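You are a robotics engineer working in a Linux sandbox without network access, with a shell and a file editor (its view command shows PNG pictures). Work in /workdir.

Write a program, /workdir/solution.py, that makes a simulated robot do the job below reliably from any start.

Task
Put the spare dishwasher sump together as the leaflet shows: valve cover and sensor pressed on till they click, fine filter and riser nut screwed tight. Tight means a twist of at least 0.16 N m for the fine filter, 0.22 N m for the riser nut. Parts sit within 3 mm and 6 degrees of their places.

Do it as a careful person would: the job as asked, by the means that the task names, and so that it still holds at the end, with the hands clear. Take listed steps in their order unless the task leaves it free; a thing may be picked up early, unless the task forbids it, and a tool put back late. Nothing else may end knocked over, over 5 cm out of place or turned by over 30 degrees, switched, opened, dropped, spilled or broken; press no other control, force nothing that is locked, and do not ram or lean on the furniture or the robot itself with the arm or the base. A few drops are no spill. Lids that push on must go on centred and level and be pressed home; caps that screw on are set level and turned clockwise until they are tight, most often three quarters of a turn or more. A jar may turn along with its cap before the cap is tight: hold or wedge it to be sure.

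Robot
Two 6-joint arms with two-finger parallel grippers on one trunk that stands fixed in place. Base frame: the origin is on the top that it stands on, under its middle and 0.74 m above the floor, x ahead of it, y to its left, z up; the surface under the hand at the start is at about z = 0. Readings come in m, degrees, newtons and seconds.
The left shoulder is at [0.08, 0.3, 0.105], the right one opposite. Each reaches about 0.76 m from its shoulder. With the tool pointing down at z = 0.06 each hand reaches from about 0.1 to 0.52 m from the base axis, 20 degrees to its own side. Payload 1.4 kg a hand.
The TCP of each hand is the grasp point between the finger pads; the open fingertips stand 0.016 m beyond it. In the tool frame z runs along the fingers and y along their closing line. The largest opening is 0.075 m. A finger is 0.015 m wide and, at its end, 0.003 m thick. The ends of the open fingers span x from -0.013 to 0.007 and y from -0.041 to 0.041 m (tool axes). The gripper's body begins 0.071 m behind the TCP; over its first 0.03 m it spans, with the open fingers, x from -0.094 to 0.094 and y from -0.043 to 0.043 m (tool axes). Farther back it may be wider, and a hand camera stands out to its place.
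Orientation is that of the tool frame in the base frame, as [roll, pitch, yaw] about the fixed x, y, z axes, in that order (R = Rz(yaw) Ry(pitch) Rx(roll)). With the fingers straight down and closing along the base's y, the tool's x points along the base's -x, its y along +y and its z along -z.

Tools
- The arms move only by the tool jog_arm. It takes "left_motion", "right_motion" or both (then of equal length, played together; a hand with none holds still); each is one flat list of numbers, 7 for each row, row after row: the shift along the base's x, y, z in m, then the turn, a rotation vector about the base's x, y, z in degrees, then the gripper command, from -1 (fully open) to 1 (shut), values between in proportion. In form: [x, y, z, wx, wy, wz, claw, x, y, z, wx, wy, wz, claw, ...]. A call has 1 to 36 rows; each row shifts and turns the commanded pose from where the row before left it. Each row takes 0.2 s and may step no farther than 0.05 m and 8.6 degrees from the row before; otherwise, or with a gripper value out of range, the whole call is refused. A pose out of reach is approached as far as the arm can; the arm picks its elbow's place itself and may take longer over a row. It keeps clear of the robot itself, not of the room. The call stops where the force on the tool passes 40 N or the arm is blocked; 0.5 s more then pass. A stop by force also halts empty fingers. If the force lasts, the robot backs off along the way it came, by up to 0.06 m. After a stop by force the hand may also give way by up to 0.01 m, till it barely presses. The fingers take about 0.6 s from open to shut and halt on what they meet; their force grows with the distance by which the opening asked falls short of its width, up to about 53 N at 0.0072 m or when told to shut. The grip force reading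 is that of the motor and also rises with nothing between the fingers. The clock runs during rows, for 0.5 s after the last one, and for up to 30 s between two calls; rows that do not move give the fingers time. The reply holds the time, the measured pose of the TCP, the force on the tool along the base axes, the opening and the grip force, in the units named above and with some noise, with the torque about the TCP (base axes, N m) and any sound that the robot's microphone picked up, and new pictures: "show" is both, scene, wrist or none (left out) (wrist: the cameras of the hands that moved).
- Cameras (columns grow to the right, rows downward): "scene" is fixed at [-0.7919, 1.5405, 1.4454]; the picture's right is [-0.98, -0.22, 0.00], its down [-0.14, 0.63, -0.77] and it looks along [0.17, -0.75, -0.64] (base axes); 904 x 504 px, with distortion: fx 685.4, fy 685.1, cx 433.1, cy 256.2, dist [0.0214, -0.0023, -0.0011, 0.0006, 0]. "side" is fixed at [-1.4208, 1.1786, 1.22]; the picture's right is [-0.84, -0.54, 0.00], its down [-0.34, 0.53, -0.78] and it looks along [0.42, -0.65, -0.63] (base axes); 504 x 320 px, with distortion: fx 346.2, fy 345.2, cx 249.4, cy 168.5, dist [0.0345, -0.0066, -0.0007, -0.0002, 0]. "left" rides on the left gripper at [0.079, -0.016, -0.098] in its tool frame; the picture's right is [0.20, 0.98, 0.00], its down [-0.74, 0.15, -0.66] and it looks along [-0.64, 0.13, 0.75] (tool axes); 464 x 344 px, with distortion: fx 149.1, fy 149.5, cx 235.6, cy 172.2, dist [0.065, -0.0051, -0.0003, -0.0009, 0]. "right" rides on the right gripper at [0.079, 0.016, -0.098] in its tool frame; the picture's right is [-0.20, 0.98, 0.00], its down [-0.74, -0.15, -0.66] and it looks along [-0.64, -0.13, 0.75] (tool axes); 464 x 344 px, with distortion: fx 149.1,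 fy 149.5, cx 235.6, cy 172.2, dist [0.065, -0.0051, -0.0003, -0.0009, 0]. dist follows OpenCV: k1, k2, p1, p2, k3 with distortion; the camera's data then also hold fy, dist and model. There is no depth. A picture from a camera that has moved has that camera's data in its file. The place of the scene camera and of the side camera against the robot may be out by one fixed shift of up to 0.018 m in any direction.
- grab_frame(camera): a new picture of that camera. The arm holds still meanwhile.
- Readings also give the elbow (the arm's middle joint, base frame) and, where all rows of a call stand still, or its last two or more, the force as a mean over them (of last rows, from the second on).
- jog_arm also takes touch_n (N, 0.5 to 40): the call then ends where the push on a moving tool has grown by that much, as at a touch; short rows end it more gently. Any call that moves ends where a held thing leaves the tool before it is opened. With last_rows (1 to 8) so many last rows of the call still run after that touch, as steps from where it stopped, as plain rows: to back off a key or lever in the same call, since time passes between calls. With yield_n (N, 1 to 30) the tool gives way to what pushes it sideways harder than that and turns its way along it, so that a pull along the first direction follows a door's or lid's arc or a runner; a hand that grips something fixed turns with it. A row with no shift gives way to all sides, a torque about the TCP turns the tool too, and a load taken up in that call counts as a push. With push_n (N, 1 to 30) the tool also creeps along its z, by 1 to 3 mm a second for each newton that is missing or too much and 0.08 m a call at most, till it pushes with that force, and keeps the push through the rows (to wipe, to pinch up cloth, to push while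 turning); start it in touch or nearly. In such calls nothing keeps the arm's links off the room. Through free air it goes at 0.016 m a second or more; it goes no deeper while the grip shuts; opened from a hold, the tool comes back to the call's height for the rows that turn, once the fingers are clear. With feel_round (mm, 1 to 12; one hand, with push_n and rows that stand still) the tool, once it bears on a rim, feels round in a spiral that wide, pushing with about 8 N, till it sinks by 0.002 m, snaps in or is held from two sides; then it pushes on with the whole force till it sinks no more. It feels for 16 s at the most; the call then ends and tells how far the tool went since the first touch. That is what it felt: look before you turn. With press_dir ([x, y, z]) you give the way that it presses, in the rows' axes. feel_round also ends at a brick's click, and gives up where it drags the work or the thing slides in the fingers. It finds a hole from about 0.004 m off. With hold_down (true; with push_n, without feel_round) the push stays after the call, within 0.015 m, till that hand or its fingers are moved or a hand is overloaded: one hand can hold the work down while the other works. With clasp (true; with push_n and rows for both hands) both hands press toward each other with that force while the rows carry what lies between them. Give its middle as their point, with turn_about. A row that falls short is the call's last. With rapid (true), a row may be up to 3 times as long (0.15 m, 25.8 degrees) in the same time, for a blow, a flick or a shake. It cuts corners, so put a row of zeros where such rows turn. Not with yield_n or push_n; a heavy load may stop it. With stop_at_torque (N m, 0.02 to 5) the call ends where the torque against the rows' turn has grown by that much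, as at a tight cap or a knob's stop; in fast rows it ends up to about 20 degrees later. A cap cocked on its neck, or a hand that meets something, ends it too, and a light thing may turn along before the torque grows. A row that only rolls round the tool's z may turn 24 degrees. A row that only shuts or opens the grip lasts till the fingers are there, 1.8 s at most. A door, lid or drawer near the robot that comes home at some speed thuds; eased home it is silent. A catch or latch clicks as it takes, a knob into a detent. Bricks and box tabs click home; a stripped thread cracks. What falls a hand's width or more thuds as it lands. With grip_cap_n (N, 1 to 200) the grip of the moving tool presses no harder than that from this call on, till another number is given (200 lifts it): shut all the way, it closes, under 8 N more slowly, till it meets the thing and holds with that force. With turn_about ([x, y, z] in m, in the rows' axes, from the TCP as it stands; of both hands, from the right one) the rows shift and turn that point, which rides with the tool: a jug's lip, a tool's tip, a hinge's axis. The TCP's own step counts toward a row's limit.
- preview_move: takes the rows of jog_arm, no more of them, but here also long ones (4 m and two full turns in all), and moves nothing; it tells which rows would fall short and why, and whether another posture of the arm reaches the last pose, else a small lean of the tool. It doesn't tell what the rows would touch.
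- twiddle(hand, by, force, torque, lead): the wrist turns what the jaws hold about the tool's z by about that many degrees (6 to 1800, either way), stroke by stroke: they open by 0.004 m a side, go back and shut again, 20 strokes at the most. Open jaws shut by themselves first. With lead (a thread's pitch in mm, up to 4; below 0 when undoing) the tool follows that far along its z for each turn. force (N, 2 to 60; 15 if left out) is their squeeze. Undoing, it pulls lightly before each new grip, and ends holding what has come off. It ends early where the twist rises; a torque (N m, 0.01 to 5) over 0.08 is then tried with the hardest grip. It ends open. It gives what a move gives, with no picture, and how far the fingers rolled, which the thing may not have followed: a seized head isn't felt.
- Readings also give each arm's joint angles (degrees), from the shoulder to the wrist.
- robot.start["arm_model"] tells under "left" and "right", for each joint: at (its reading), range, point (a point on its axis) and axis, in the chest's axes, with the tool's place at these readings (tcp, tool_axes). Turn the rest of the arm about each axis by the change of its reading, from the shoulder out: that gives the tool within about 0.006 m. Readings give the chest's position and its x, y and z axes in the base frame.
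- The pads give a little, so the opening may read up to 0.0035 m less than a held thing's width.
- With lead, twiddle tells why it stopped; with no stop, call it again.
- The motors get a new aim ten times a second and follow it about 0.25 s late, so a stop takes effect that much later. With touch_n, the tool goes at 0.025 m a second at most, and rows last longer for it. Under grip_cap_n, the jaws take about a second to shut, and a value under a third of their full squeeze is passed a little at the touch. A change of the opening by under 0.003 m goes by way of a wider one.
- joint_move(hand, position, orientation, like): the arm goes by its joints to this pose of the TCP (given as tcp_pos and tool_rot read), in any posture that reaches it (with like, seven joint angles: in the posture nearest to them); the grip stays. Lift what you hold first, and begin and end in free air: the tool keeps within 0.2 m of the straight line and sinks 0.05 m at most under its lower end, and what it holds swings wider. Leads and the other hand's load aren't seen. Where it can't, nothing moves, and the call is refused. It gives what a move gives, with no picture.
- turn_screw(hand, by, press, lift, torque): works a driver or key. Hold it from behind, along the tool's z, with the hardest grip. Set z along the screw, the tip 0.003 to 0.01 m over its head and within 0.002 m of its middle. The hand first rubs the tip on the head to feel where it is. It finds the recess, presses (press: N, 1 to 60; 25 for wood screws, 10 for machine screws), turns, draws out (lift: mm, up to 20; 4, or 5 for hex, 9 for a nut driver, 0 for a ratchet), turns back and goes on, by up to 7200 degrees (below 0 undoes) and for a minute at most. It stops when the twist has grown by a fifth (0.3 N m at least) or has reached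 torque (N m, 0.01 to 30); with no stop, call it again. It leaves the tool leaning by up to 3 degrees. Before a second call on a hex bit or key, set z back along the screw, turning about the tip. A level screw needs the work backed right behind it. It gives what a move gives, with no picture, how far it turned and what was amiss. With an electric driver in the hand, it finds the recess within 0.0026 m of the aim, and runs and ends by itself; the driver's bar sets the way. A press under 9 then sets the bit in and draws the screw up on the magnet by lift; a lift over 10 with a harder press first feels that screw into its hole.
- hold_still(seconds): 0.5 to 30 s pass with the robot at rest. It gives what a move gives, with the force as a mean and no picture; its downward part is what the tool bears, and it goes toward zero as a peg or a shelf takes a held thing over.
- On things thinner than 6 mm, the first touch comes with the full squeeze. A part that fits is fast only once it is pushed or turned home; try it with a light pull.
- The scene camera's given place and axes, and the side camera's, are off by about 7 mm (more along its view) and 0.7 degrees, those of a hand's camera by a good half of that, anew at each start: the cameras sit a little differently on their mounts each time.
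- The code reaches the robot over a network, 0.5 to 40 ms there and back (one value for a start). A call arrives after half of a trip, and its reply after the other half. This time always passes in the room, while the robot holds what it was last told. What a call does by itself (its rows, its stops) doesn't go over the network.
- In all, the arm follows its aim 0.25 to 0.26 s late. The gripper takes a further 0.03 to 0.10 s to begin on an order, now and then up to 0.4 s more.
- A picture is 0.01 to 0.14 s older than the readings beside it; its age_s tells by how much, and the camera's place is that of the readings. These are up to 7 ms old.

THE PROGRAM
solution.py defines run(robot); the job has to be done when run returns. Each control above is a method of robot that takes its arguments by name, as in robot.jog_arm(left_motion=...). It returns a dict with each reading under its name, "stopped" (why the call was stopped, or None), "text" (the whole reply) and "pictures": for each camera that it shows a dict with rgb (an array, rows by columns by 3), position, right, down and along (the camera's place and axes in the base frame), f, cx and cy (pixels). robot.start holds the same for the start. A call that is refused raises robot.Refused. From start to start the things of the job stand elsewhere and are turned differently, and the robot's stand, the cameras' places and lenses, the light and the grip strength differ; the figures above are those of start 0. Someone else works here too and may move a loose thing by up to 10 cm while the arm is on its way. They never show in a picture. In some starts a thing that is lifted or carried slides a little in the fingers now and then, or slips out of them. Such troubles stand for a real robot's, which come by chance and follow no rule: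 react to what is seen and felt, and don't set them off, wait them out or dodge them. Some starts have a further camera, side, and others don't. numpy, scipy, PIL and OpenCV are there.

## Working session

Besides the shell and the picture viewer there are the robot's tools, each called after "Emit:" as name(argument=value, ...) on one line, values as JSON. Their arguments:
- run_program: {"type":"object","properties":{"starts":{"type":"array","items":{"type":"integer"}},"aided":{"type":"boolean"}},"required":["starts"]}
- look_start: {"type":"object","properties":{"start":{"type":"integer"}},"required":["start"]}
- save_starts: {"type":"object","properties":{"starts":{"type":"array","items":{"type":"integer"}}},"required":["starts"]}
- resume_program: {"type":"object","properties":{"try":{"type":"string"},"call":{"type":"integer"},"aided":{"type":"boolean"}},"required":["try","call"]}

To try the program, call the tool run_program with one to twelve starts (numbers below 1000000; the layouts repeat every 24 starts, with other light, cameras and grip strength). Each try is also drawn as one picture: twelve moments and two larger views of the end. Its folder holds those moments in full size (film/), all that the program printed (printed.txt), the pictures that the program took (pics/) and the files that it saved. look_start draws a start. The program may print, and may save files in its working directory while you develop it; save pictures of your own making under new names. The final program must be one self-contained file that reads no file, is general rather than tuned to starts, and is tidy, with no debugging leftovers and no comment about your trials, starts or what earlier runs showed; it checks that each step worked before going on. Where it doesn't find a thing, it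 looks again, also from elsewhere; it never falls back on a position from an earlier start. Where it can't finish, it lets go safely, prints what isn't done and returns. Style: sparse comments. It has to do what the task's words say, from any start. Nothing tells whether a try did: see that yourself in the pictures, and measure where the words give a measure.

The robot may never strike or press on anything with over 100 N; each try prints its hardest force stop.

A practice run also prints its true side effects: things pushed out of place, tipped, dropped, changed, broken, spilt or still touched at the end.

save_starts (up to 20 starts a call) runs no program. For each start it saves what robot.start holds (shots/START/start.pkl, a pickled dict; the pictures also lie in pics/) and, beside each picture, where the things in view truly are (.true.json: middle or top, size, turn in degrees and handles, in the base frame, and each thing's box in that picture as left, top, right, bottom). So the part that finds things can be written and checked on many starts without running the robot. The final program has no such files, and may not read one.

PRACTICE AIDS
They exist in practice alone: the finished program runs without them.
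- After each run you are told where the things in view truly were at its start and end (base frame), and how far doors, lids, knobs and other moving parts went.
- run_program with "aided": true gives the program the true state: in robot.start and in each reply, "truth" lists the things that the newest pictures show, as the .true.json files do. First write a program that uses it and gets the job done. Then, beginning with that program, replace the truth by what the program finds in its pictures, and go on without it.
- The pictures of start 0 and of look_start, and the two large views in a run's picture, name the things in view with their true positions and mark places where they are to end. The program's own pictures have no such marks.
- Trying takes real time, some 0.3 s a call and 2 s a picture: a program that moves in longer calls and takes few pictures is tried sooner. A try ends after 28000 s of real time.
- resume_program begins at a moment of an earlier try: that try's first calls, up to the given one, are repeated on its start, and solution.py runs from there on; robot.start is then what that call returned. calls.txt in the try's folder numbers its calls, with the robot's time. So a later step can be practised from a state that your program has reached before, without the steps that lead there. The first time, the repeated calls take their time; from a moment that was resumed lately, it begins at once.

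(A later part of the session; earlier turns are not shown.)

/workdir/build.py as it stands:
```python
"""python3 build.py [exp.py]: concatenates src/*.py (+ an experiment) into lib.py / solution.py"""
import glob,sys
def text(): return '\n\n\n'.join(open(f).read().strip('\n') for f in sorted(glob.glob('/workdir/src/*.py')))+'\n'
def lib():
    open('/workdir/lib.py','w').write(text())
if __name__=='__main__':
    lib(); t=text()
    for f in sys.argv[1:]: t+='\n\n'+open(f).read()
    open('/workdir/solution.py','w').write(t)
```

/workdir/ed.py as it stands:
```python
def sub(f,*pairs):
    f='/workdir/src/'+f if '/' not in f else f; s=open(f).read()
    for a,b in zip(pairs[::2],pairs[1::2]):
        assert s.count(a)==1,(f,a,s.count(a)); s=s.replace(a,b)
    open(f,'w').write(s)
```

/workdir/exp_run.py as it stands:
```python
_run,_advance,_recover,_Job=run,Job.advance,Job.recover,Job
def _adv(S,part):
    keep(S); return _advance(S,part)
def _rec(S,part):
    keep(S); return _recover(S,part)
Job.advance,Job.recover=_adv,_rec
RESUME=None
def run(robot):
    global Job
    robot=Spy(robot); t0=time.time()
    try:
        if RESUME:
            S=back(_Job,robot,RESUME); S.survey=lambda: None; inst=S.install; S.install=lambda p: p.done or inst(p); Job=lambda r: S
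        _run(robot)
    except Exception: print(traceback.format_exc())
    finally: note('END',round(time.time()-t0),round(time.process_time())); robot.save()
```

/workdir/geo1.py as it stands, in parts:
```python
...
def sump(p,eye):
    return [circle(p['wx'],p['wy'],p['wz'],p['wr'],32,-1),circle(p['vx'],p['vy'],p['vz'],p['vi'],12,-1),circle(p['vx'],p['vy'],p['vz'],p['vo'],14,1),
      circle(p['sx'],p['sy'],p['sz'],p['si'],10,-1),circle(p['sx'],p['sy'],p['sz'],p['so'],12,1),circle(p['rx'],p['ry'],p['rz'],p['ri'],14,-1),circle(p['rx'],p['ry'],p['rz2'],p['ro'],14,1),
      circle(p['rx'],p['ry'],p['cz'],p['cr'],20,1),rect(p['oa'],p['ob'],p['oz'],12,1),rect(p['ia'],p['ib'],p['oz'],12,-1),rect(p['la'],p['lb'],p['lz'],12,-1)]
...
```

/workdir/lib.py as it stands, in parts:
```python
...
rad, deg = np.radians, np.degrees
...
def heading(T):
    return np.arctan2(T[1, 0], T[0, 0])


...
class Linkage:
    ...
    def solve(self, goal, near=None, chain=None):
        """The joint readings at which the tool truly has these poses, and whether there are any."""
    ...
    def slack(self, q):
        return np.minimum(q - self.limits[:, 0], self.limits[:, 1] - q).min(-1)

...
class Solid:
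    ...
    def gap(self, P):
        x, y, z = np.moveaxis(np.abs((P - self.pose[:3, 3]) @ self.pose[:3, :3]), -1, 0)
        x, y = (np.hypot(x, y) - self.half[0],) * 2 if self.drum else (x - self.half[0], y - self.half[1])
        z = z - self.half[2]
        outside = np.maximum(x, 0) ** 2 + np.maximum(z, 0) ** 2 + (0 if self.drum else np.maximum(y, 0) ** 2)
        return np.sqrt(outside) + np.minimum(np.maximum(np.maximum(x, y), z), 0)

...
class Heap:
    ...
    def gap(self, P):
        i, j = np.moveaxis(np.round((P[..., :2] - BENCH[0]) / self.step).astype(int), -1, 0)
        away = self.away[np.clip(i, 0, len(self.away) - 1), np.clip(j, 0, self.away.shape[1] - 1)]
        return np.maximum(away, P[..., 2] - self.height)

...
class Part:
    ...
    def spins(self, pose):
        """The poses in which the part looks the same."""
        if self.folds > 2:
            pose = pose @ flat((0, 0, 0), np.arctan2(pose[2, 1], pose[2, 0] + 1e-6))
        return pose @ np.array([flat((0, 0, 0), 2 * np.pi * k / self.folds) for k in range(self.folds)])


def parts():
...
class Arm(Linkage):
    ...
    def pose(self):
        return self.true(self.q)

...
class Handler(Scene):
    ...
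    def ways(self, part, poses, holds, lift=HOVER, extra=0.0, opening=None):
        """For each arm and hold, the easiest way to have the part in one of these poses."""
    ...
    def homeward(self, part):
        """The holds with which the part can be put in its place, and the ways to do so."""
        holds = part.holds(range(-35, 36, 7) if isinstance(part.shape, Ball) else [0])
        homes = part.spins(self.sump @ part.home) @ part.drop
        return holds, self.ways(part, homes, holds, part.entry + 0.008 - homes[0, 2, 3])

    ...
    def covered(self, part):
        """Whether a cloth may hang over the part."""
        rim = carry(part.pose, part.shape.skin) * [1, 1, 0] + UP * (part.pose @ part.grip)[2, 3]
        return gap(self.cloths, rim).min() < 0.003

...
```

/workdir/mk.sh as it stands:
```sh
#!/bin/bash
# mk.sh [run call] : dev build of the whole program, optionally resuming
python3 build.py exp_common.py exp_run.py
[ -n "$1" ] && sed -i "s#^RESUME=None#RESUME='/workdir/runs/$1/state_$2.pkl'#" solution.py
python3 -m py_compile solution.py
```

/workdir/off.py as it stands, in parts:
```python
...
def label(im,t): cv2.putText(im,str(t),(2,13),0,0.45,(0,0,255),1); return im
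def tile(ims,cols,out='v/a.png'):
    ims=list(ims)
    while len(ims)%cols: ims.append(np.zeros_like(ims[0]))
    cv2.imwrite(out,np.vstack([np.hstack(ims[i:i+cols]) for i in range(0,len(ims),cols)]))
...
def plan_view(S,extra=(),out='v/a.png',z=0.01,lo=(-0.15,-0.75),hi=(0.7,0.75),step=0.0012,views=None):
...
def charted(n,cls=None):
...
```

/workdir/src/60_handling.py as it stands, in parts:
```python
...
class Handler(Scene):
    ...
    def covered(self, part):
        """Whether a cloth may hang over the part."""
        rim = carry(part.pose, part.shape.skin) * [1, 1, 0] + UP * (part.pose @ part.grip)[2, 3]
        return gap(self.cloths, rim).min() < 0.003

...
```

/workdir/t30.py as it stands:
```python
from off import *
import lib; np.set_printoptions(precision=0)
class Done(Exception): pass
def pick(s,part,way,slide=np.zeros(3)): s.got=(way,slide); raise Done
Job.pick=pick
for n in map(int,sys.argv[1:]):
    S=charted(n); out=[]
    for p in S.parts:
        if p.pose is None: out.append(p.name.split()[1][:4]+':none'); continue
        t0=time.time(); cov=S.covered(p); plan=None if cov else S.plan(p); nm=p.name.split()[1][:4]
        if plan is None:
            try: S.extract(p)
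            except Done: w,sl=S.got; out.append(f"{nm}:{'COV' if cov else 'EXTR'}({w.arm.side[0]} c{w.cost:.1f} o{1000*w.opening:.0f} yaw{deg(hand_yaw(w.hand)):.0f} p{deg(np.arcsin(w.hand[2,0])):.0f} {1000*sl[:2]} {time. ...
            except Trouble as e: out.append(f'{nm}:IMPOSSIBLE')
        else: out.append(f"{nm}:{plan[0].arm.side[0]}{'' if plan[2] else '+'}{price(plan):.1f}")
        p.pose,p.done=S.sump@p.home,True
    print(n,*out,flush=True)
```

```bash
cd /workdir && cat src/36_find.py off.py ed.py
```

```text
def closest(views, point, screens=(), count=6):
    showing = [view for view in views if norm(view.eye - point) < 0.5 and view.shows(point[None], screens)[0]]
    return sorted(showing, key=lambda view: norm(view.eye - point))[:count]


def coverage(views, grid, paint):
    """How much of what the views show at these points has this paint."""
    painted = total = np.zeros(grid.shape[:-1])
    for view in views:
        uv = view.project(grid)
        weight = sample(view.open, uv, cv2.INTER_NEAREST, cv2.BORDER_CONSTANT) / np.maximum(view.pixel_size(grid), 0.002) ** 2
        painted, total = painted + weight * sample(view.paint(*paint), uv), total + weight
    return (painted / (total + 2e4)).astype(np.float32)


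def morphed(marked, *steps):
    """The mask after growing (above 0) or shrinking by each of these numbers of cells."""
    marked = marked.astype(np.uint8)
    for cells in steps:
        disc = cv2.getStructuringElement(cv2.MORPH_ELLIPSE, (2 * abs(cells) + 1,) * 2)
        marked = (cv2.dilate if cells > 0 else cv2.erode)(marked, disc)
    return marked > 0


def outlines(marked):
    return cv2.findContours(marked.T.astype(np.uint8), cv2.RETR_EXTERNAL, cv2.CHAIN_APPROX_NONE)[0]


def walls(views, known):
    """The walls and the leaflet: the broad colourless things behind the work."""
    grid = lattice(*BENCH, 0.004)
    plain = (coverage(views, grid, ((0, 360), (0.2, 9))) < 0.5) & (gap(known, grid + 0.02 * UP) > 0.03)
    behind = np.cumprod(morphed(plain, 2, -14, 12)[::-1], 0)[::-1] * (grid[..., 0] > 0.12)
    return Heap(morphed(morphed(behind, 5) & plain, 2), 0.004, 1.0)


def cloth(views, paint):
    dyed = morphed(coverage(views, lattice(*BENCH, 0.003, 0.03), paint) > 0.35, -1, 5, -4)
    broad = [line[..., ::-1].copy() for line in outlines(dyed) if cv2.contourArea(line) > 300]
    marked = cv2.drawContours(np.zeros(dyed.shape, np.uint8), broad, -1, 1, cv2.FILLED)
    return Heap(morphed(marked, 9, -8), 0.003, 0.055)


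def tray(views, paint):
    """The pose of the tray that has this paint, if it shows."""
    grid = lattice(*BENCH, 0.002, 0.012)
    for line in outlines(morphed(coverage(views, grid, paint) > 0.45, -1, 3, -2)):
        middle, size, turn = cv2.minAreaRect(line)
        if 85 < min(size) and max(size) < 130:
            return flat((*0.002 * np.array(middle) + BENCH[0], 0), wrap(rad(turn), np.pi / 2))


def blobs(part, views, grid, known):
    """The spots of the grid, clear of the known things, over which the part's paint makes the best blots of its size."""
    radius, ring = part.shape.radius, part.paint in (RED, PLAIN)
    apart = norm(lattice((-20, -20), (21, 21), 1), axis=-1) * (grid[1, 0, 0] - grid[0, 0, 0])
    inside = (apart < 0.9 * radius) & (apart >= 0.65 * radius * ring)
    around = (apart > radius + 0.004) & (apart < radius + 0.014) | (apart < 0.45 * radius * (part.paint is RED))
    painted = coverage(views, grid + UP * part.shape.height * (0.9 if ring else 0.6), part.paint)
    score = cv2.filter2D(painted, -1, inside / inside.sum() - around / around.sum(), borderType=cv2.BORDER_REPLICATE)
    peaks = (score == cv2.dilate(score, np.ones((11, 11), np.uint8))) & (score > 0.15)
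    points = grid[peaks][np.argsort(-score[peaks])]
    return points[gap(known, points + 0.01 * UP) > 0.004][:4]


def painted(part, pose, views, screens):
    """The share of the part's side that shows its paint."""
    turn = np.linspace(0, 2 * np.pi, 12, endpoint=False)
    P = np.vstack([np.c_[0.8 * r * np.cos(turn), 0.8 * r * np.sin(turn), 0 * turn + (low + high) / 2]
                   for r, low, high in part.shape.steps / 1000])
    P = carry(pose, P)
    shares = [sample(view.paint(*part.paint), view.project(P)[None])[0, view.shows(P, screens)] for view in views]
    return np.concatenate(shares + [[0]]).mean()


def stance(part, spot, views, screens, leeway):
    """How the part stands or lies at about this spot; in doubt, upright."""
    shape = part.shape
    fits = [fit(shape, part.laid(spot, yaw, tipped(tilt)), views, [0.006, 0.006, leeway, 0.03, 0.03, 0.3 * (tilt == LYING)],
                (6, 3, 2, 1.5), screens) for tilt in part.rests for yaw in rad(range(0, 360 if tilt == LYING else 1, 40))]
    pose = max(fits, key=lambda found: found.merit * (1.3 if found.pose[2, 2] > 0.8 and found.merit > 0 else 1)).pose
    if part.folds == 2:
        fits = [fit(shape, pose @ flat((0, 0, 0), spin), views, [0.0005] * 3 + [0.01] * 3, (1.5,), screens)
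                for spin in rad(range(0, 180, 6))]
        pose = max(fits, key=lambda found: found.merit).pose
    return fit(shape, pose, views, [0.003, 0.003, leeway, 0.05, 0.05, 0.03], (2, 1.5), screens)
import build; build.lib()
from lib import *
import lib as _lib; _lib.note=_lib.tru=_lib.slid=lambda *a: None
import pickle,sys,time,glob,json,os
np.set_printoptions(precision=4,suppress=True,linewidth=170)
def loadlog(run,upto=999):
    L=pickle.load(open(f'runs/{run}/log.pkl','rb')); arms=[Linkage(L[0],h) for h in ('left','right')]; V=[]
    for i,r in enumerate(L[:upto+1]):
        for a in arms:
            if a.side in r.get('pictures',{}): V.append(View(a,arms,r)); V[-1].i=i
    return L,arms,V
def report(arms,V):
    for a in arms:
        t=a.errors; print(a.side[0],'dq',deg(t[:6]).round(1),'base',(1000*t[6:9]).round(1),deg(t[9:12]).round(2),'sag',deg(t[12:15]).round(2),'mount',(1000*t[15:18]).round(1),deg(t[18:]).round(2))
    d=np.array([v.slop for v in V]); print('  slop',(1000*d[:,:3].std(0)).round(2),deg(d[:,3:].std(0)).round(3))
def crop(v,P,half,px=480,gamma=0.75,img=None):
    P=np.array(P,float); d=P-v.eye; L=norm(d); z=d/L; x=np.cross(z,UP)
    if norm(x)<0.15: x=-v.pose[:3,0]; x=x-z*(x@z)
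    x/=norm(x); y=np.cross(z,x); s=(np.arange(px)-px/2+0.5)/px*2*half
    uv=v.project(P+s[None,:,None]*x+s[:,None,None]*y)
    im=sample(v.colours if img is None else img,uv,cv2.INTER_CUBIC,cv2.BORDER_CONSTANT).clip(0,255)
    eye=v.eye.copy()
    f=lambda Q: (lambda w:(np.stack([w@x,w@y],-1)/(w@z)[...,None]*L/(2*half)*px+px/2-0.5))(np.asarray(Q)-eye)
    return np.ascontiguousarray((255*(im[...,::-1]/255.)**gamma).astype(np.uint8)),f
def dots(im,uv,col=(0,0,255),r=1.2):
    for q in np.reshape(uv,(-1,2)):
        if np.abs(q).max()<5000: cv2.circle(im,tuple((q*16).astype(int)),int(r*16),col,-1,cv2.LINE_AA,4)
def label(im,t): cv2.putText(im,str(t),(2,13),0,0.45,(0,0,255),1); return im
def tile(ims,cols,out='v/a.png'):
    ims=list(ims)
    while len(ims)%cols: ims.append(np.zeros_like(ims[0]))
    cv2.imwrite(out,np.vstack([np.hstack(ims[i:i+cols]) for i in range(0,len(ims),cols)]))
def truth(L,upto=None):
    D={}
    for r in L[:upto]:
        for t in r.get('truth',[]): D[t['name']]=t
    return D
def cal(run):
    f=f'runs/{run}/cal.pkl'; L,arms,V=loadlog(run)
    if not os.path.exists(f):
        calibrate(arms,V[:20],True)
        for v in V: v.update()
        calibrate(arms,V[:40],False); pickle.dump(([a.errors for a in arms],[v.slop for v in V]),open(f,'wb'))
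    E,S=pickle.load(open(f,'rb'))
    for a,e in zip(arms,E): a.errors=e
    for v,s in zip(V,S): v.slop=s; v.update()
    return L,arms,V
def scene(run):
    L,arms,V=cal(run)
    class R: start=L[0]
    S=Scene(R)
    for a,b in zip(S.arms,arms): a.errors=b.errors; a.note(L[-1])
    S.views=V; return L,S
def stored(n):
    S=pickle.load(open(f'runs/008_start{n}/scene.pkl','rb')); S.__class__=Handler; P=parts()
    for a,b in zip(P,S.parts): a.pose=b.pose
    S.parts=P; S.plate=P[4]; return S
def film(run,calls,point,half=0.04,px=260,cols=6,state=None):
    """crops of the hand pictures of these calls round a point (sump frame mm, or 'tcp')"""
    L=pickle.load(open(f'runs/{run}/log.pkl','rb')); st=state or sorted(glob.glob(f'runs/{run}/state_*.pkl'))[0]; d=pickle.load(open(st,'rb')); arms=[]
    for x in d['arms']: a=Arm.__new__(Arm); a.__dict__.update(x); arms.append(a)
    base=int(open(f'runs/{run}/base.txt').read()) if os.path.exists(f'runs/{run}/base.txt') else 0; ims=[]; V=[]
    for i,r in enumerate(L):
        if i+base in calls:
            for a in arms:
                if a.side in r.get('pictures',{}):
                    v=View(a,arms,r); v.i=i+base; V.append(v); P=carry(v.hand,[0,0,0.01]) if point=='tcp' else carry(d['sump'],np.array(point)/1000); ims.append(label(crop(v,P,half,px)[0],i+base))
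    if ims: tile(ims,min(cols,len(ims)))
    return L,V,d
def state(run,n):
    d=pickle.load(open(f'runs/{run}/state_{n}.pkl','rb')); arms=[]
    for x in d['arms']: a=Arm.__new__(Arm); a.__dict__.update(x); arms.append(a)
    return d,arms
def views(run,arms,calls):
    L=pickle.load(open(f'runs/{run}/log.pkl','rb')); base=int(open(f'runs/{run}/base.txt').read()); V=[]
    for i in calls:
        for a in arms:
            if a.side in L[i-base].get('pictures',{}): V.append(View(a,arms,L[i-base])); V[-1].i=i; V[-1].truth={t['name']:t for t in L[i-base].get('truth',[])}
    return V
def overlay(v,items,P,half=0.03,px=500):
    im,f=crop(v,P,half,px)
    for (shape,pose,*scr),col in zip(items,[(0,255,0),(255,0,0),(0,255,255),(255,0,255)]*3):
        dots(im,f(visible_edges(shape,pose,v,scr[0] if scr else ())[1][:,:3]),col)
    return label(im,v.i)
def handler(path,cls=None):
    import types
    g=dict(vars(_lib)); exec(open('exp_common.py').read(),g); return g['back'](cls or Handler,None,path)
class Replay:
    """answers with the logged replies"""
    class Refused(Exception): pass
    def __init__(s,run): s.L=pickle.load(open(f'runs/{run}/log.pkl','rb')); s.start=s.L[0]; s.i=0
    def jog_arm(s,**k): s.i+=1; return s.L[s.i]
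def plan_view(S,extra=(),out='v/a.png',z=0.01,lo=(-0.15,-0.75),hi=(0.7,0.75),step=0.0012,views=None):
    grid=lattice(lo,hi,step,z); im=top_view(views or S.views,grid)[0].clip(0,255).astype(np.uint8)[...,::-1].copy()
    for sol,col in ((S.walls,(255,0,255)),(S.cloths,(0,255,255)),(S.things()+S.furniture,(0,255,0))):
        m=np.zeros(grid.shape[:2],bool)
        for h in (0.002,0.013,0.03): m|=gap(sol,grid*[1,1,0]+UP*h)<0
        im[m&~morphed(m,-1)]=col
    for P,r in extra:
        for p,rr in zip(P,r): cv2.circle(im,(int((p[1]-lo[1])/step),int((p[0]-lo[0])/step)),max(1,int(rr/step)),(255,255,0),1)
    im=np.ascontiguousarray(im[::-1,::-1]); cv2.imwrite(out,im); return im
SURVEYS=['008_start24','026_start25','008_start26','024_start27','025_start28','024_start29','008_start30','025_start31','025_start32','025_start33','025_start34','026_start35','026_start36','026_start37','008_start38','026_start39','026_start40','008_start41']+['026_start%d'%n for n in range(42,48)]
def surv(run,cls=None):
    """the scene of a run's survey, calibrated, with sump roughly known; S.truth"""
    f=f'runs/{run}/surv.pkl'
    if not os.path.exists(f):
        L=pickle.load(open(f'runs/{run}/log.pkl','rb')); st=sorted(int(s.split('_')[-1][:-4]) for s in glob.glob(f'runs/{run}/state_*.pkl'))
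        L=L[:st[0]+1] if st and not run.startswith('008') else L
        class R: start=L[0]
        S=Scene(R); S.views=[View(a,S.arms,r) for r in L for a in S.arms if a.side in r.get('pictures',{})]
        c=f'runs/{run}/cal.pkl'
        if not os.path.exists(c):
            calibrate(S.arms,S.views[:20],True); [v.update() for v in S.views]; calibrate(S.arms,S.views,False); pickle.dump(([a.errors for a in S.arms],[v.slop for v in S.views]),open(c,'wb'))
        E,sl=pickle.load(open(c,'rb'))
        for a,e in zip(S.arms,E): a.errors=e
        for v,s in zip(S.views,sl): v.slop=s; v.update()
        sump=fit(SUMP,search(SUMP,S.views[:20]),S.views[4:20],ON_TABLE).pose
        pickle.dump((L,E,sl,sump),open(f,'wb'))
    L,E,sl,sump=pickle.load(open(f,'rb'))
    class R: start=L[0]
    S=(cls or Job)(R); S.views=[]
    for a,e in zip(S.arms,E): a.errors=e; a.note(L[-1])
    for i,r in enumerate(L):
        for a in S.arms:
            if a.side in r.get('pictures',{}): S.views.append(View(a,S.arms,r)); S.views[-1].i=i
    for v,s in zip(S.views,sl): v.slop=s; v.update()
    S.sump=sump; S.truth=truth(L); S.first={}
    for r in L[::-1]:
        for t in r.get('truth',[]): S.first[t['name']]=t
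    return S
def charted(n,cls=None):
    run=SURVEYS[n]; S=surv(run,cls); P,S.sump,T,H=pickle.load(open(f'runs/{run}/chart.pkl','rb'))
    for p,x in zip(S.parts,P): p.pose=x
    S.trays={t:x for (p,t),x in zip(TRAYS,T)}
    def make(x): o=Heap.__new__(Heap); o.__dict__.update(x); return o
    S.walls,S.cloths=[make(H[0])],[make(h) for h in H[1:]]; S.shift=(np.array(S.truth['spare sump unit']['centre'])-carry(S.sump,[0.0155,0,0.041]))*[1,1,0]
    S.where=lambda p: np.array(S.truth[p.name]['centre'])-S.shift
    return S
def sub(f,*pairs):
    f='/workdir/src/'+f if '/' not in f else f; s=open(f).read()
    for a,b in zip(pairs[::2],pairs[1::2]):
        assert s.count(a)==1,(f,a,s.count(a)); s=s.replace(a,b)
    open(f,'w').write(s)
```

```bash
cd /workdir && cat > t31.py <<'E'
from off import *
import lib; np.set_printoptions(precision=1)
ims=[]
for n in map(int,sys.argv[1:]):
    S=charted(n); p=S.plate
    print(n,'plate',1000*p.pose[:3,3],deg(heading(p.pose)),p.tilt,'grip',1000*(p.pose@p.grip)[:3,3],'sump',1000*S.sump[:3,3],deg(heading(S.sump)))
    for q in S.parts[:4]: q.pose,q.done=S.sump@q.home,True
    holds,homes=S.homeward(p); picks=S.ways(p,p.spins(p.pose),holds)
    print(' homes',[round(w.cost,1) for w in homes],'picks',[round(w.cost,1) for w in picks])
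    picks=S.ways(p,p.spins(p.pose),p.holds(range(-35,36,7))); print(' tilted',[round(w.cost,1) for w in picks])
    im=plan_view(S,lo=(-0.05,-0.65),hi=(0.6,0.55),step=0.002); ims.append(label(im,n))
tile(ims,2)
E
python3 t31.py 7 11 12 18
```

```text
7 plate [303.2 477.7  15.1] -49.046042856582524 4.0246494724709345 grip [271.5 495.6  25.9] sump [306.1 152.8   0.4] 3.3542566001879934
 homes [np.float64(inf), np.float64(0.1), np.float64(inf), np.float64(inf)] picks [np.float64(0.3), np.float64(inf), np.float64(inf), np.float64(inf)]
 tilted [np.float64(inf), np.float64(inf), np.float64(inf), np.float64(inf), np.float64(2.1), np.float64(inf), np.float64(0.7), np.float64(inf), np.float64(0.4), np.float64(inf), np.float64(0.3), np.float64(inf), np.float64(0.2), np.float64(inf), np.float64(0.2), np.float64(inf), np.float64(0.3), np.float64(inf), np.float64(0.4), np.float64(inf), np.float64(0.5), np.float64(inf), np.float64(inf), np.float64(inf), np.float64(inf), np.float64(inf), np.float64(inf), np.float64(inf), np.float64(inf), np.float64(inf), np.float64(inf), np.float64(inf), np.float64(inf), np.float64(inf), np.float64(inf), np.float64(inf), np.float64(inf), np.float64(inf), np.float64(inf), np.float64(inf), np.float64(inf), np.float64(inf), np.float64(inf), np.float64(inf)]
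11 plate [325.2 512.1  14.3] -19.705227674467565 4.2070352097705745 grip [289.2 512.3  26.4] sump [331.3 190.1   0.1] -0.04349736298755776
 homes [np.float64(0.3), np.float64(0.1), np.float64(inf), np.float64(inf)] picks [np.float64(0.3), np.float64(inf), np.float64(inf), np.float64(inf)]
 tilted [np.float64(inf), np.float64(inf), np.float64(inf), np.float64(inf), np.float64(inf), np.float64(inf), np.float64(0.9), np.float64(inf), np.float64(0.4), np.float64(inf), np.float64(0.3), np.float64(inf), np.float64(0.2), np.float64(inf), np.float64(0.2), np.float64(inf), np.float64(0.2), np.float64(inf), np.float64(0.3), np.float64(inf), np.float64(0.4), np.float64(inf), np.float64(inf), np.float64(inf), np.float64(inf), np.float64(inf), np.float64(inf), np.float64(inf), np.float64(inf), np.float64(inf), np.float64(inf), np.float64(inf), np.float64(inf), np.float64(inf), np.float64(inf), np.float64(inf), np.float64(inf), np.float64(inf), np.float64(inf), np.float64(inf), np.float64(inf), np.float64(inf), np.float64(inf), np.float64(inf)]
12 plate [360.6 517.8  14.7] 36.17203458512867 2.4417996793800594 grip [341.2 488.1  28.2] sump [328.7 186.9   0. ] -0.4878464721821608
 homes [np.float64(0.4), np.float64(0.1), np.float64(inf), np.float64(inf)] picks [np.float64(0.1), np.float64(0.1), np.float64(inf), np.float64(inf)]
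 tilted [np.float64(0.9), np.float64(inf), np.float64(0.6), np.float64(0.3), np.float64(0.3), np.float64(0.2), np.float64(0.2), np.float64(0.1), np.float64(0.1), np.float64(0.1), np.float64(0.1), np.float64(0.1), np.float64(0.1), np.float64(0.1), np.float64(0.1), np.float64(0.1), np.float64(0.2), np.float64(0.2), np.float64(0.3), np.float64(0.3), np.float64(0.5), np.float64(0.5), np.float64(inf), np.float64(inf), np.float64(inf), np.float64(inf), np.float64(inf), np.float64(inf), np.float64(inf), np.float64(inf), np.float64(inf), np.float64(inf), np.float64(inf), np.float64(inf), np.float64(inf), np.float64(inf), np.float64(inf), np.float64(inf), np.float64(inf), np.float64(inf), np.float64(inf), np.float64(inf), np.float64(inf), np.float64(inf)]
18 plate [267.2 490.2  14.1] 135.77189103177065 2.1118296005070905 grip [300.1 476.3  26.9] sump [283.5 154.4  -0. ] 4.438563471101615
 homes [np.float64(inf), np.float64(0.1), np.float64(inf), np.float64(inf)] picks [np.float64(inf), np.float64(0.1), np.float64(inf), np.float64(inf)]
 tilted [np.float64(inf), np.float64(inf), np.float64(inf), np.float64(inf), np.float64(inf), np.float64(1.5), np.float64(inf), np.float64(0.3), np.float64(inf), np.float64(0.2), np.float64(inf), np.float64(0.1), np.float64(inf), np.float64(0.1), np.float64(inf), np.float64(0.1), np.float64(inf), np.float64(0.2), np.float64(inf), np.float64(0.3), np.float64(inf), np.float64(0.4), np.float64(inf), np.float64(inf), np.float64(inf), np.float64(inf), np.float64(inf), np.float64(inf), np.float64(inf), np.float64(inf), np.float64(inf), np.float64(inf), np.float64(inf), np.float64(inf), np.float64(inf), np.float64(inf), np.float64(inf), np.float64(inf), np.float64(inf), np.float64(inf), np.float64(inf), np.float64(inf), np.float64(inf), np.float64(inf)]
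```

View /workdir/v/a.png

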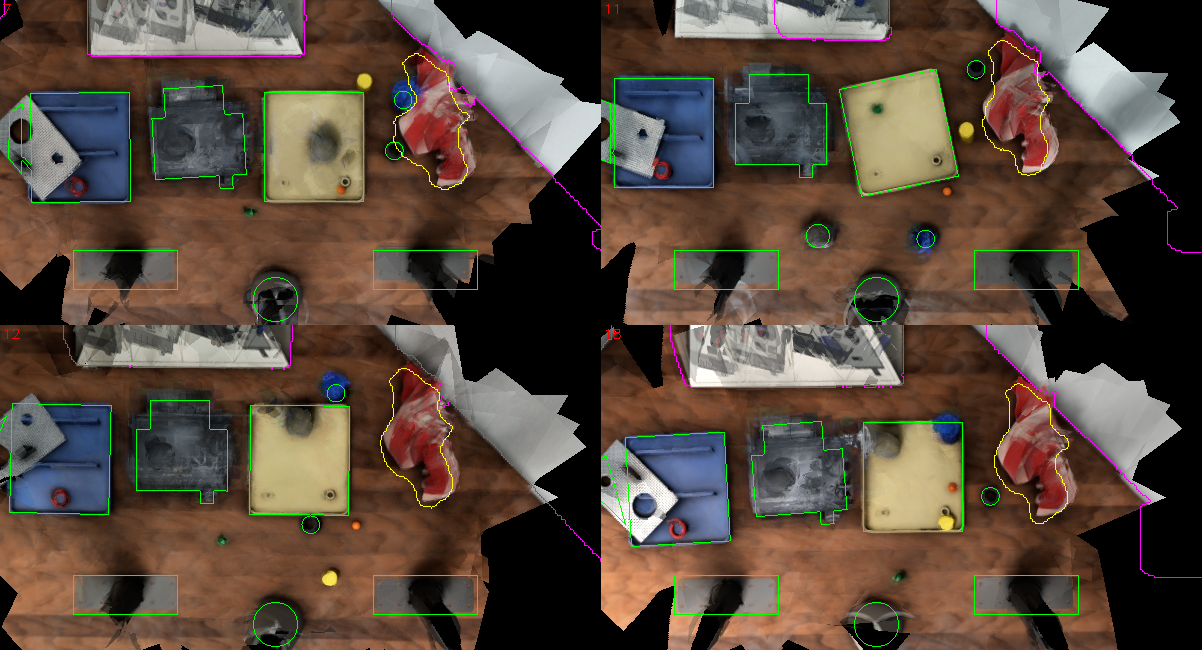

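```bash
cd /workdir && cat > t32.py <<'E'
from off import *
import lib; np.set_printoptions(precision=1)
for n in range(24):
    S=charted(n); p=S.plate
    for q in S.parts[:4]: q.pose,q.done=S.sump@q.home,True
    holds=p.holds([0]); arm=S.arms[0]; out=[]
    for pose in (S.sump@p.home@p.drop,p.pose):
        hands=pose@holds
        for arm in S.arms:
            q,f=arm.solve(hands)
            if arm.side=='left' or f.any(): out.append(f"{arm.side[0]} {f*1} J6 {deg(q[:,5])} sl {deg(arm.slack(q))}")
    holds,homes=S.homeward(p); picks=S.ways(p,p.spins(p.pose),holds)
    print(n,np.array([w.cost for w in homes]),np.array([w.cost for w in picks]),S.covered(p),*out,sep=' | ')
print(deg(arm.limits))
E
python3 t32.py
```

```text
0 | [inf 0.1 inf inf] | [0.2 0.3 inf inf] | False | l [1 1] J6 [117.6 -46.9] sl [ 0.4 20.6] | r [0 1] J6 [-24.1 151.7] sl [  0.6 -33.7] | l [1 1] J6 [-59.8 101.9] sl [33.1 16.1]
1 | [inf 0.1 inf inf] | [0.1 0.3 inf inf] | False | l [1 1] J6 [121.2 -39.1] sl [-3.2 19. ] | r [0 1] J6 [-18.1 158.6] sl [  2.7 -40.6] | l [1 1] J6 [  50.9 -109.3] sl [31.2  8.7]
2 | [inf 0.1 inf inf] | [0.3 inf inf inf] | False | l [1 1] J6 [121.4 -42.1] sl [-3.4 26.1] | r [0 1] J6 [-17.7 158.8] sl [ -1.7 -40.8] | l [1 1] J6 [-14.1 162.1] sl [ 32.3 -44.1]
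3 | [inf 0.1 inf inf] | [0.1 0.1 inf inf] | False | l [1 1] J6 [123.6 -42.3] sl [-5.6 20.6] | r [0 1] J6 [-27.1 148. ] sl [ -1. -30.] | l [1 1] J6 [ 76.8 -88.5] sl [25.5 25.7]
4 | [inf 0.1 inf inf] | [0.2 inf inf inf] | False | l [1 1] J6 [117.6 -45.2] sl [ 0.4 18.2] | r [0 1] J6 [-22.3 153.7] sl [  2.4 -35.7] | l [1 1] J6 [   3.4 -175.3] sl [ 14.5 -57.3]
5 | [inf 0.1 inf inf] | [0.1 0.1 inf inf] | False | l [1 1] J6 [131.2 -34. ] sl [-13.2  27.1] | r [0 1] J6 [-25.9 149. ] sl [  0.9 -31. ] | l [1 1] J6 [ 61.7 -95.6] sl [38.5 22.4]
6 | [inf inf 0.1 0.1] | [0.3 0.5 inf 0.4] | False | l [0 0] J6 [163.7 -14.1] sl [-45.7   0.7] | r [1 1] J6 [-62.2  94.7] sl [19.5 18.1] | l [1 1] J6 [-50.6 110.2] sl [36.4  7.8] | r [1 1] J6 [-171.7    6.6] sl [-53.7  11.4]
7 | [inf 0.1 inf inf] | [0.3 inf inf inf] | True | l [1 1] J6 [127.  -38.9] sl [-9.  21.5] | r [0 1] J6 [-26.2 148.5] sl [ -1.3 -30.5] | l [1 1] J6 [ -1.9 176.8] sl [ 28.2 -58.8]
8 | [inf 0.1 inf inf] | [0.1 0.2 inf inf] | False | l [1 1] J6 [121.5 -43.6] sl [-3.5 23.3] | r [0 1] J6 [-24.7 150.6] sl [  1.1 -32.6] | l [1 1] J6 [  58.8 -100.6] sl [35.3 17.4]
9 | [0.4 0.1 inf inf] | [0.1 0.  inf inf] | False | l [1 1] J6 [112.1 -51.2] sl [ 5.9 22.4] | r [0 1] J6 [-22.8 153.1] sl [  4.9 -35.1] | l [1 1] J6 [ 97.2 -65.6] sl [20.8 33.6]
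10 | [inf 0.2 0.1 inf] | [0.1 0.1 inf inf] | False | l [1 1] J6 [140.5 -32. ] sl [-22.5  13.1] | r [1 1] J6 [-28.9 143.6] sl [ 18.6 -25.6] | l [1 1] J6 [ 92.1 -68.2] sl [25.9 32.5]
11 | [0.3 0.1 inf inf] | [0.3 inf inf inf] | True | l [1 1] J6 [108.2 -55.6] sl [ 9.8 20.4] | r [0 1] J6 [-27.5 148.3] sl [  5.  -30.3] | l [1 1] J6 [  22.2 -150.8] sl [ 24.  -32.8]
12 | [0.4 0.1 inf inf] | [0.1 0.1 inf inf] | True | l [1 1] J6 [111.1 -52.4] sl [ 6.9 21.6] | r [0 1] J6 [-24.3 151.6] sl [  6.  -33.6] | l [1 1] J6 [ 86.1 -79.7] sl [26.4 26.2]
13 | [inf 0.1 inf inf] | [0.1 0.1 inf inf] | False | l [1 1] J6 [125.3 -39.4] sl [-7.3 23.1] | r [0 1] J6 [-23.2 152.2] sl [  4.1 -34.2] | l [1 1] J6 [ 62.4 -97.2] sl [34.9 20.8]
14 | [0.6 0.1 inf inf] | [0.3 inf inf inf] | False | l [1 1] J6 [113.7 -49.5] sl [ 4.3 22.1] | r [0 1] J6 [-19.6 156.9] sl [ -0.3 -38.9] | l [1 1] J6 [ -4.2 174.4] sl [ 23.1 -56.4]
15 | [inf 0.1 inf inf] | [0.2 inf inf inf] | False | l [1 1] J6 [118.5 -46.6] sl [-0.5 17.9] | r [0 1] J6 [-24.4 151.5] sl [  3.5 -33.5] | l [1 1] J6 [   5.9 -172.2] sl [ 17.  -54.2]
16 | [0.3 0.1 inf inf] | [0.1 0.2 inf inf] | False | l [1 1] J6 [108.5 -55. ] sl [ 9.5 21.8] | r [0 1] J6 [-25.9 149.8] sl [  2.2 -31.8] | l [1 1] J6 [  58.8 -105.5] sl [31.3 12.5]
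17 | [inf inf 0.1 inf] | [0.1 0.1 inf inf] | False | l [1 0] J6 [152.2 -23.6] sl [-34.2  -3. ] | r [1 1] J6 [-48.7 115.5] sl [23.6  2.5] | l [1 1] J6 [ 69.9 -95.9] sl [23.2 22.1]
18 | [inf 0.1 inf inf] | [inf 0.1 inf inf] | True | l [1 1] J6 [127.6 -38.5] sl [-9.6 21.6] | r [0 1] J6 [-25.5 149.5] sl [  3.  -31.5] | l [1 1] J6 [-169.6    7.6] sl [-51.6  29.3]
19 | [0.2 0.1 inf inf] | [0.1 0.3 inf inf] | False | l [1 1] J6 [104.7 -57.8] sl [13.3 21.4] | r [0 1] J6 [-18.2 158.2] sl [  5.7 -40.2] | l [1 1] J6 [  55.1 -109.5] sl [31.   8.5]
20 | [inf 0.1 inf inf] | [0.1 0.1 inf inf] | False | l [1 1] J6 [126.8 -39.6] sl [-8.8 21.6] | r [0 1] J6 [-26.4 148.1] sl [  2.8 -30.1] | l [1 1] J6 [ 64.4 -94.1] sl [33.6 23.9]
21 | [inf 0.1 inf inf] | [inf inf inf inf] | False | l [1 1] J6 [127.1 -40. ] sl [-9.1 21.2] | r [0 1] J6 [-27.6 147.2] sl [-21.1 -29.2] | l [1 1] J6 [145.9 -27.3] sl [-27.9  20.2]
22 | [inf 0.1 inf inf] | [0.1 0.  inf inf] | True | l [1 1] J6 [119.5 -44.7] sl [-1.5 23.1] | r [0 1] J6 [-30.8 144. ] sl [ -1.2 -26. ] | l [1 1] J6 [ 99.3 -66.6] sl [18.7 27.5]
23 | [0.3 0.1 inf inf] | [0.1 inf inf inf] | False | l [1 1] J6 [107.7 -53.7] sl [10.3 24.8] | r [0 1] J6 [-20.3 156. ] sl [  2.7 -38. ] | l [1 1] J6 [  43.8 -125.7] sl [23.7 -7.7]
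[[-148.  173.]
 [ -88.  118.]
 [   2.  175.]
 [ -88.   88.]
 [   2.  178.]
 [-118.  118.]]
```

```bash
cd /workdir && grep -a END runs/02[45]_*/notes.txt; python3 - <<'E'
from ed import sub
sub('60_handling.py','        return gap(self.cloths, rim).min() < 0.003','        return part is not self.plate and gap(self.cloths, rim).min() < 0.003')
E
time python3 t30.py $(seq 0 23)
```

```text
runs/024_start25/notes.txt:297 END 908 98
runs/024_start27/notes.txt:489 END 1259 76
runs/024_start28/notes.txt:159 END 569 73
runs/024_start29/notes.txt:336 END 957 84
runs/025_start25/notes.txt:9 END 18 1
runs/025_start28/notes.txt:147 END 459 81
runs/025_start31/notes.txt:425 END 1249 77
runs/025_start32/notes.txt:366 END 1293 118
runs/025_start33/notes.txt:306 END 1232 232
runs/025_start34/notes.txt:515 END 2539 140
0 seal:l0.8 ball:l0.8 sens:l0.5 cove:l0.8 plat:l0.4 nut:r+1.3 filt:r+0.6 stra:r+0.4
1 seal:l0.8 ball:l0.9 sens:l0.5 cove:l0.8 plat:l0.4 nut:l0.5 filt:r+0.3 stra:l+0.6
2 seal:l0.8 ball:r0.9 sens:l0.5 cove:l0.7 plat:l+0.5 nut:l0.5 filt:l0.2 stra:COV(r c1.1 o42 yaw95 p-0 [-2. 30.] 4s)
3 seal:l0.8 ball:l0.8 sens:r1.2 cove:r+1.5 plat:l0.2 nut:l0.5 filt:l0.4 stra:r+1.1
4 seal:l0.7 ball:l0.8 sens:EXTR(r c0.7 o31 yaw-19 p0 [0. 0.] 1s) cove:l0.7 plat:l+0.4 nut:r+1.6 filt:l1.0 stra:r+0.5
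5 seal:l0.8 ball:r1.1 sens:r0.6 cove:r1.5 plat:l0.2 nut:l0.5 filt:none stra:r+0.3
6 seal:r0.8 ball:r0.8 sens:r0.5 cove:COV(r c6.2 o35 yaw75 p20 [ 8. 29.] 2s) plat:r0.5 nut:r0.5 filt:r0.2 stra:COV(r c1.3 o44 yaw-79 p-20 [-6. 29.] 4s)
7 seal:l0.8 ball:l0.9 sens:l0.5 cove:r+1.5 plat:l+0.5 nut:COV(r c1.4 o48 yaw120 p-0 [-15.  26.] 2s) filt:l0.7 stra:COV(r c1.0 o43 yaw73 p0 [ 9. 29.] 3s)
8 seal:l0.8 ball:l0.8 sens:r1.0 cove:l0.7 plat:l0.3 nut:l0.5 filt:r+0.2 stra:r+0.7
9 seal:l0.8 ball:l0.8 sens:r+4.7 cove:l0.7 plat:l0.2 nut:l0.5 filt:r+0.7 stra:none
10 seal:l0.8 ball:r0.8 sens:r0.5 cove:COV(r c8.4 o41 yaw75 p-0 [ 8. 29.] 2s) plat:l0.3 nut:r0.7 filt:r0.7 stra:r+0.5
11 seal:l0.8 ball:l0.8 sens:l0.5 cove:r+1.5 plat:l0.5 nut:r+1.4 filt:l0.2 stra:r+0.4
12 seal:l0.8 ball:l0.8 sens:l0.5 cove:l0.7 plat:l0.2 nut:l0.6 filt:r+0.3 stra:r+0.4
13 seal:l0.8 ball:l0.8 sens:l0.5 cove:l0.7 plat:l0.2 nut:l+1.7 filt:l0.3 stra:COV(r c0.7 o61 yaw84 p0 [ 3. 30.] 4s)
14 seal:l0.8 ball:r1.1 sens:r+1.8 cove:r+1.5 plat:l0.8 nut:COV(r c3.2 o48 yaw120 p20 [-15.  26.] 2s) filt:l0.2 stra:l0.4
15 seal:l0.8 ball:r0.9 sens:r0.6 cove:r1.5 plat:l+0.4 nut:l0.6 filt:r+0.4 stra:r+0.5
16 seal:l0.8 ball:l0.8 sens:r+1.4 cove:r+1.5 plat:l0.3 nut:l0.5 filt:r+0.3 stra:r+0.4
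17 seal:l0.8 ball:r1.0 sens:r0.5 cove:r0.7 plat:l+0.6 nut:r0.5 filt:r0.2 stra:COV(r c2.1 o39 yaw-65 p-20 [-13.  27.] 3s)
18 seal:l0.9 ball:l0.9 sens:l0.5 cove:l1.0 plat:l0.2 nut:r1.5 filt:l0.3 stra:r+0.4
19 seal:l0.7 ball:l0.8 sens:l0.5 cove:l0.7 plat:l0.3 nut:l0.5 filt:l0.3 stra:r+0.5
20 seal:l0.7 ball:r1.1 sens:l+7.2 cove:r1.7 plat:l0.2 nut:l0.5 filt:r+0.2 stra:r+0.4
21 seal:l0.7 ball:l0.8 sens:r+1.0 cove:l0.7 plat:l+0.6 nut:r+1.4 filt:r+0.3 stra:l0.4
22 seal:l0.7 ball:l0.8 sens:r+0.9 cove:l0.7 plat:l0.1 nut:COV(r c2.4 o48 yaw135 p20 [-21.  21.] 2s) filt:r+0.4 stra:l0.3
23 seal:l0.8 ball:l0.9 sens:r+0.8 cove:l0.7 plat:l0.3 nut:l0.6 filt:l0.2 stra:l0.4
real	2m29.935s
user	2m28.760s
sys	0m0.809s
```

```bash
cd /workdir && ./mk.sh
```

```text
(no output)
```

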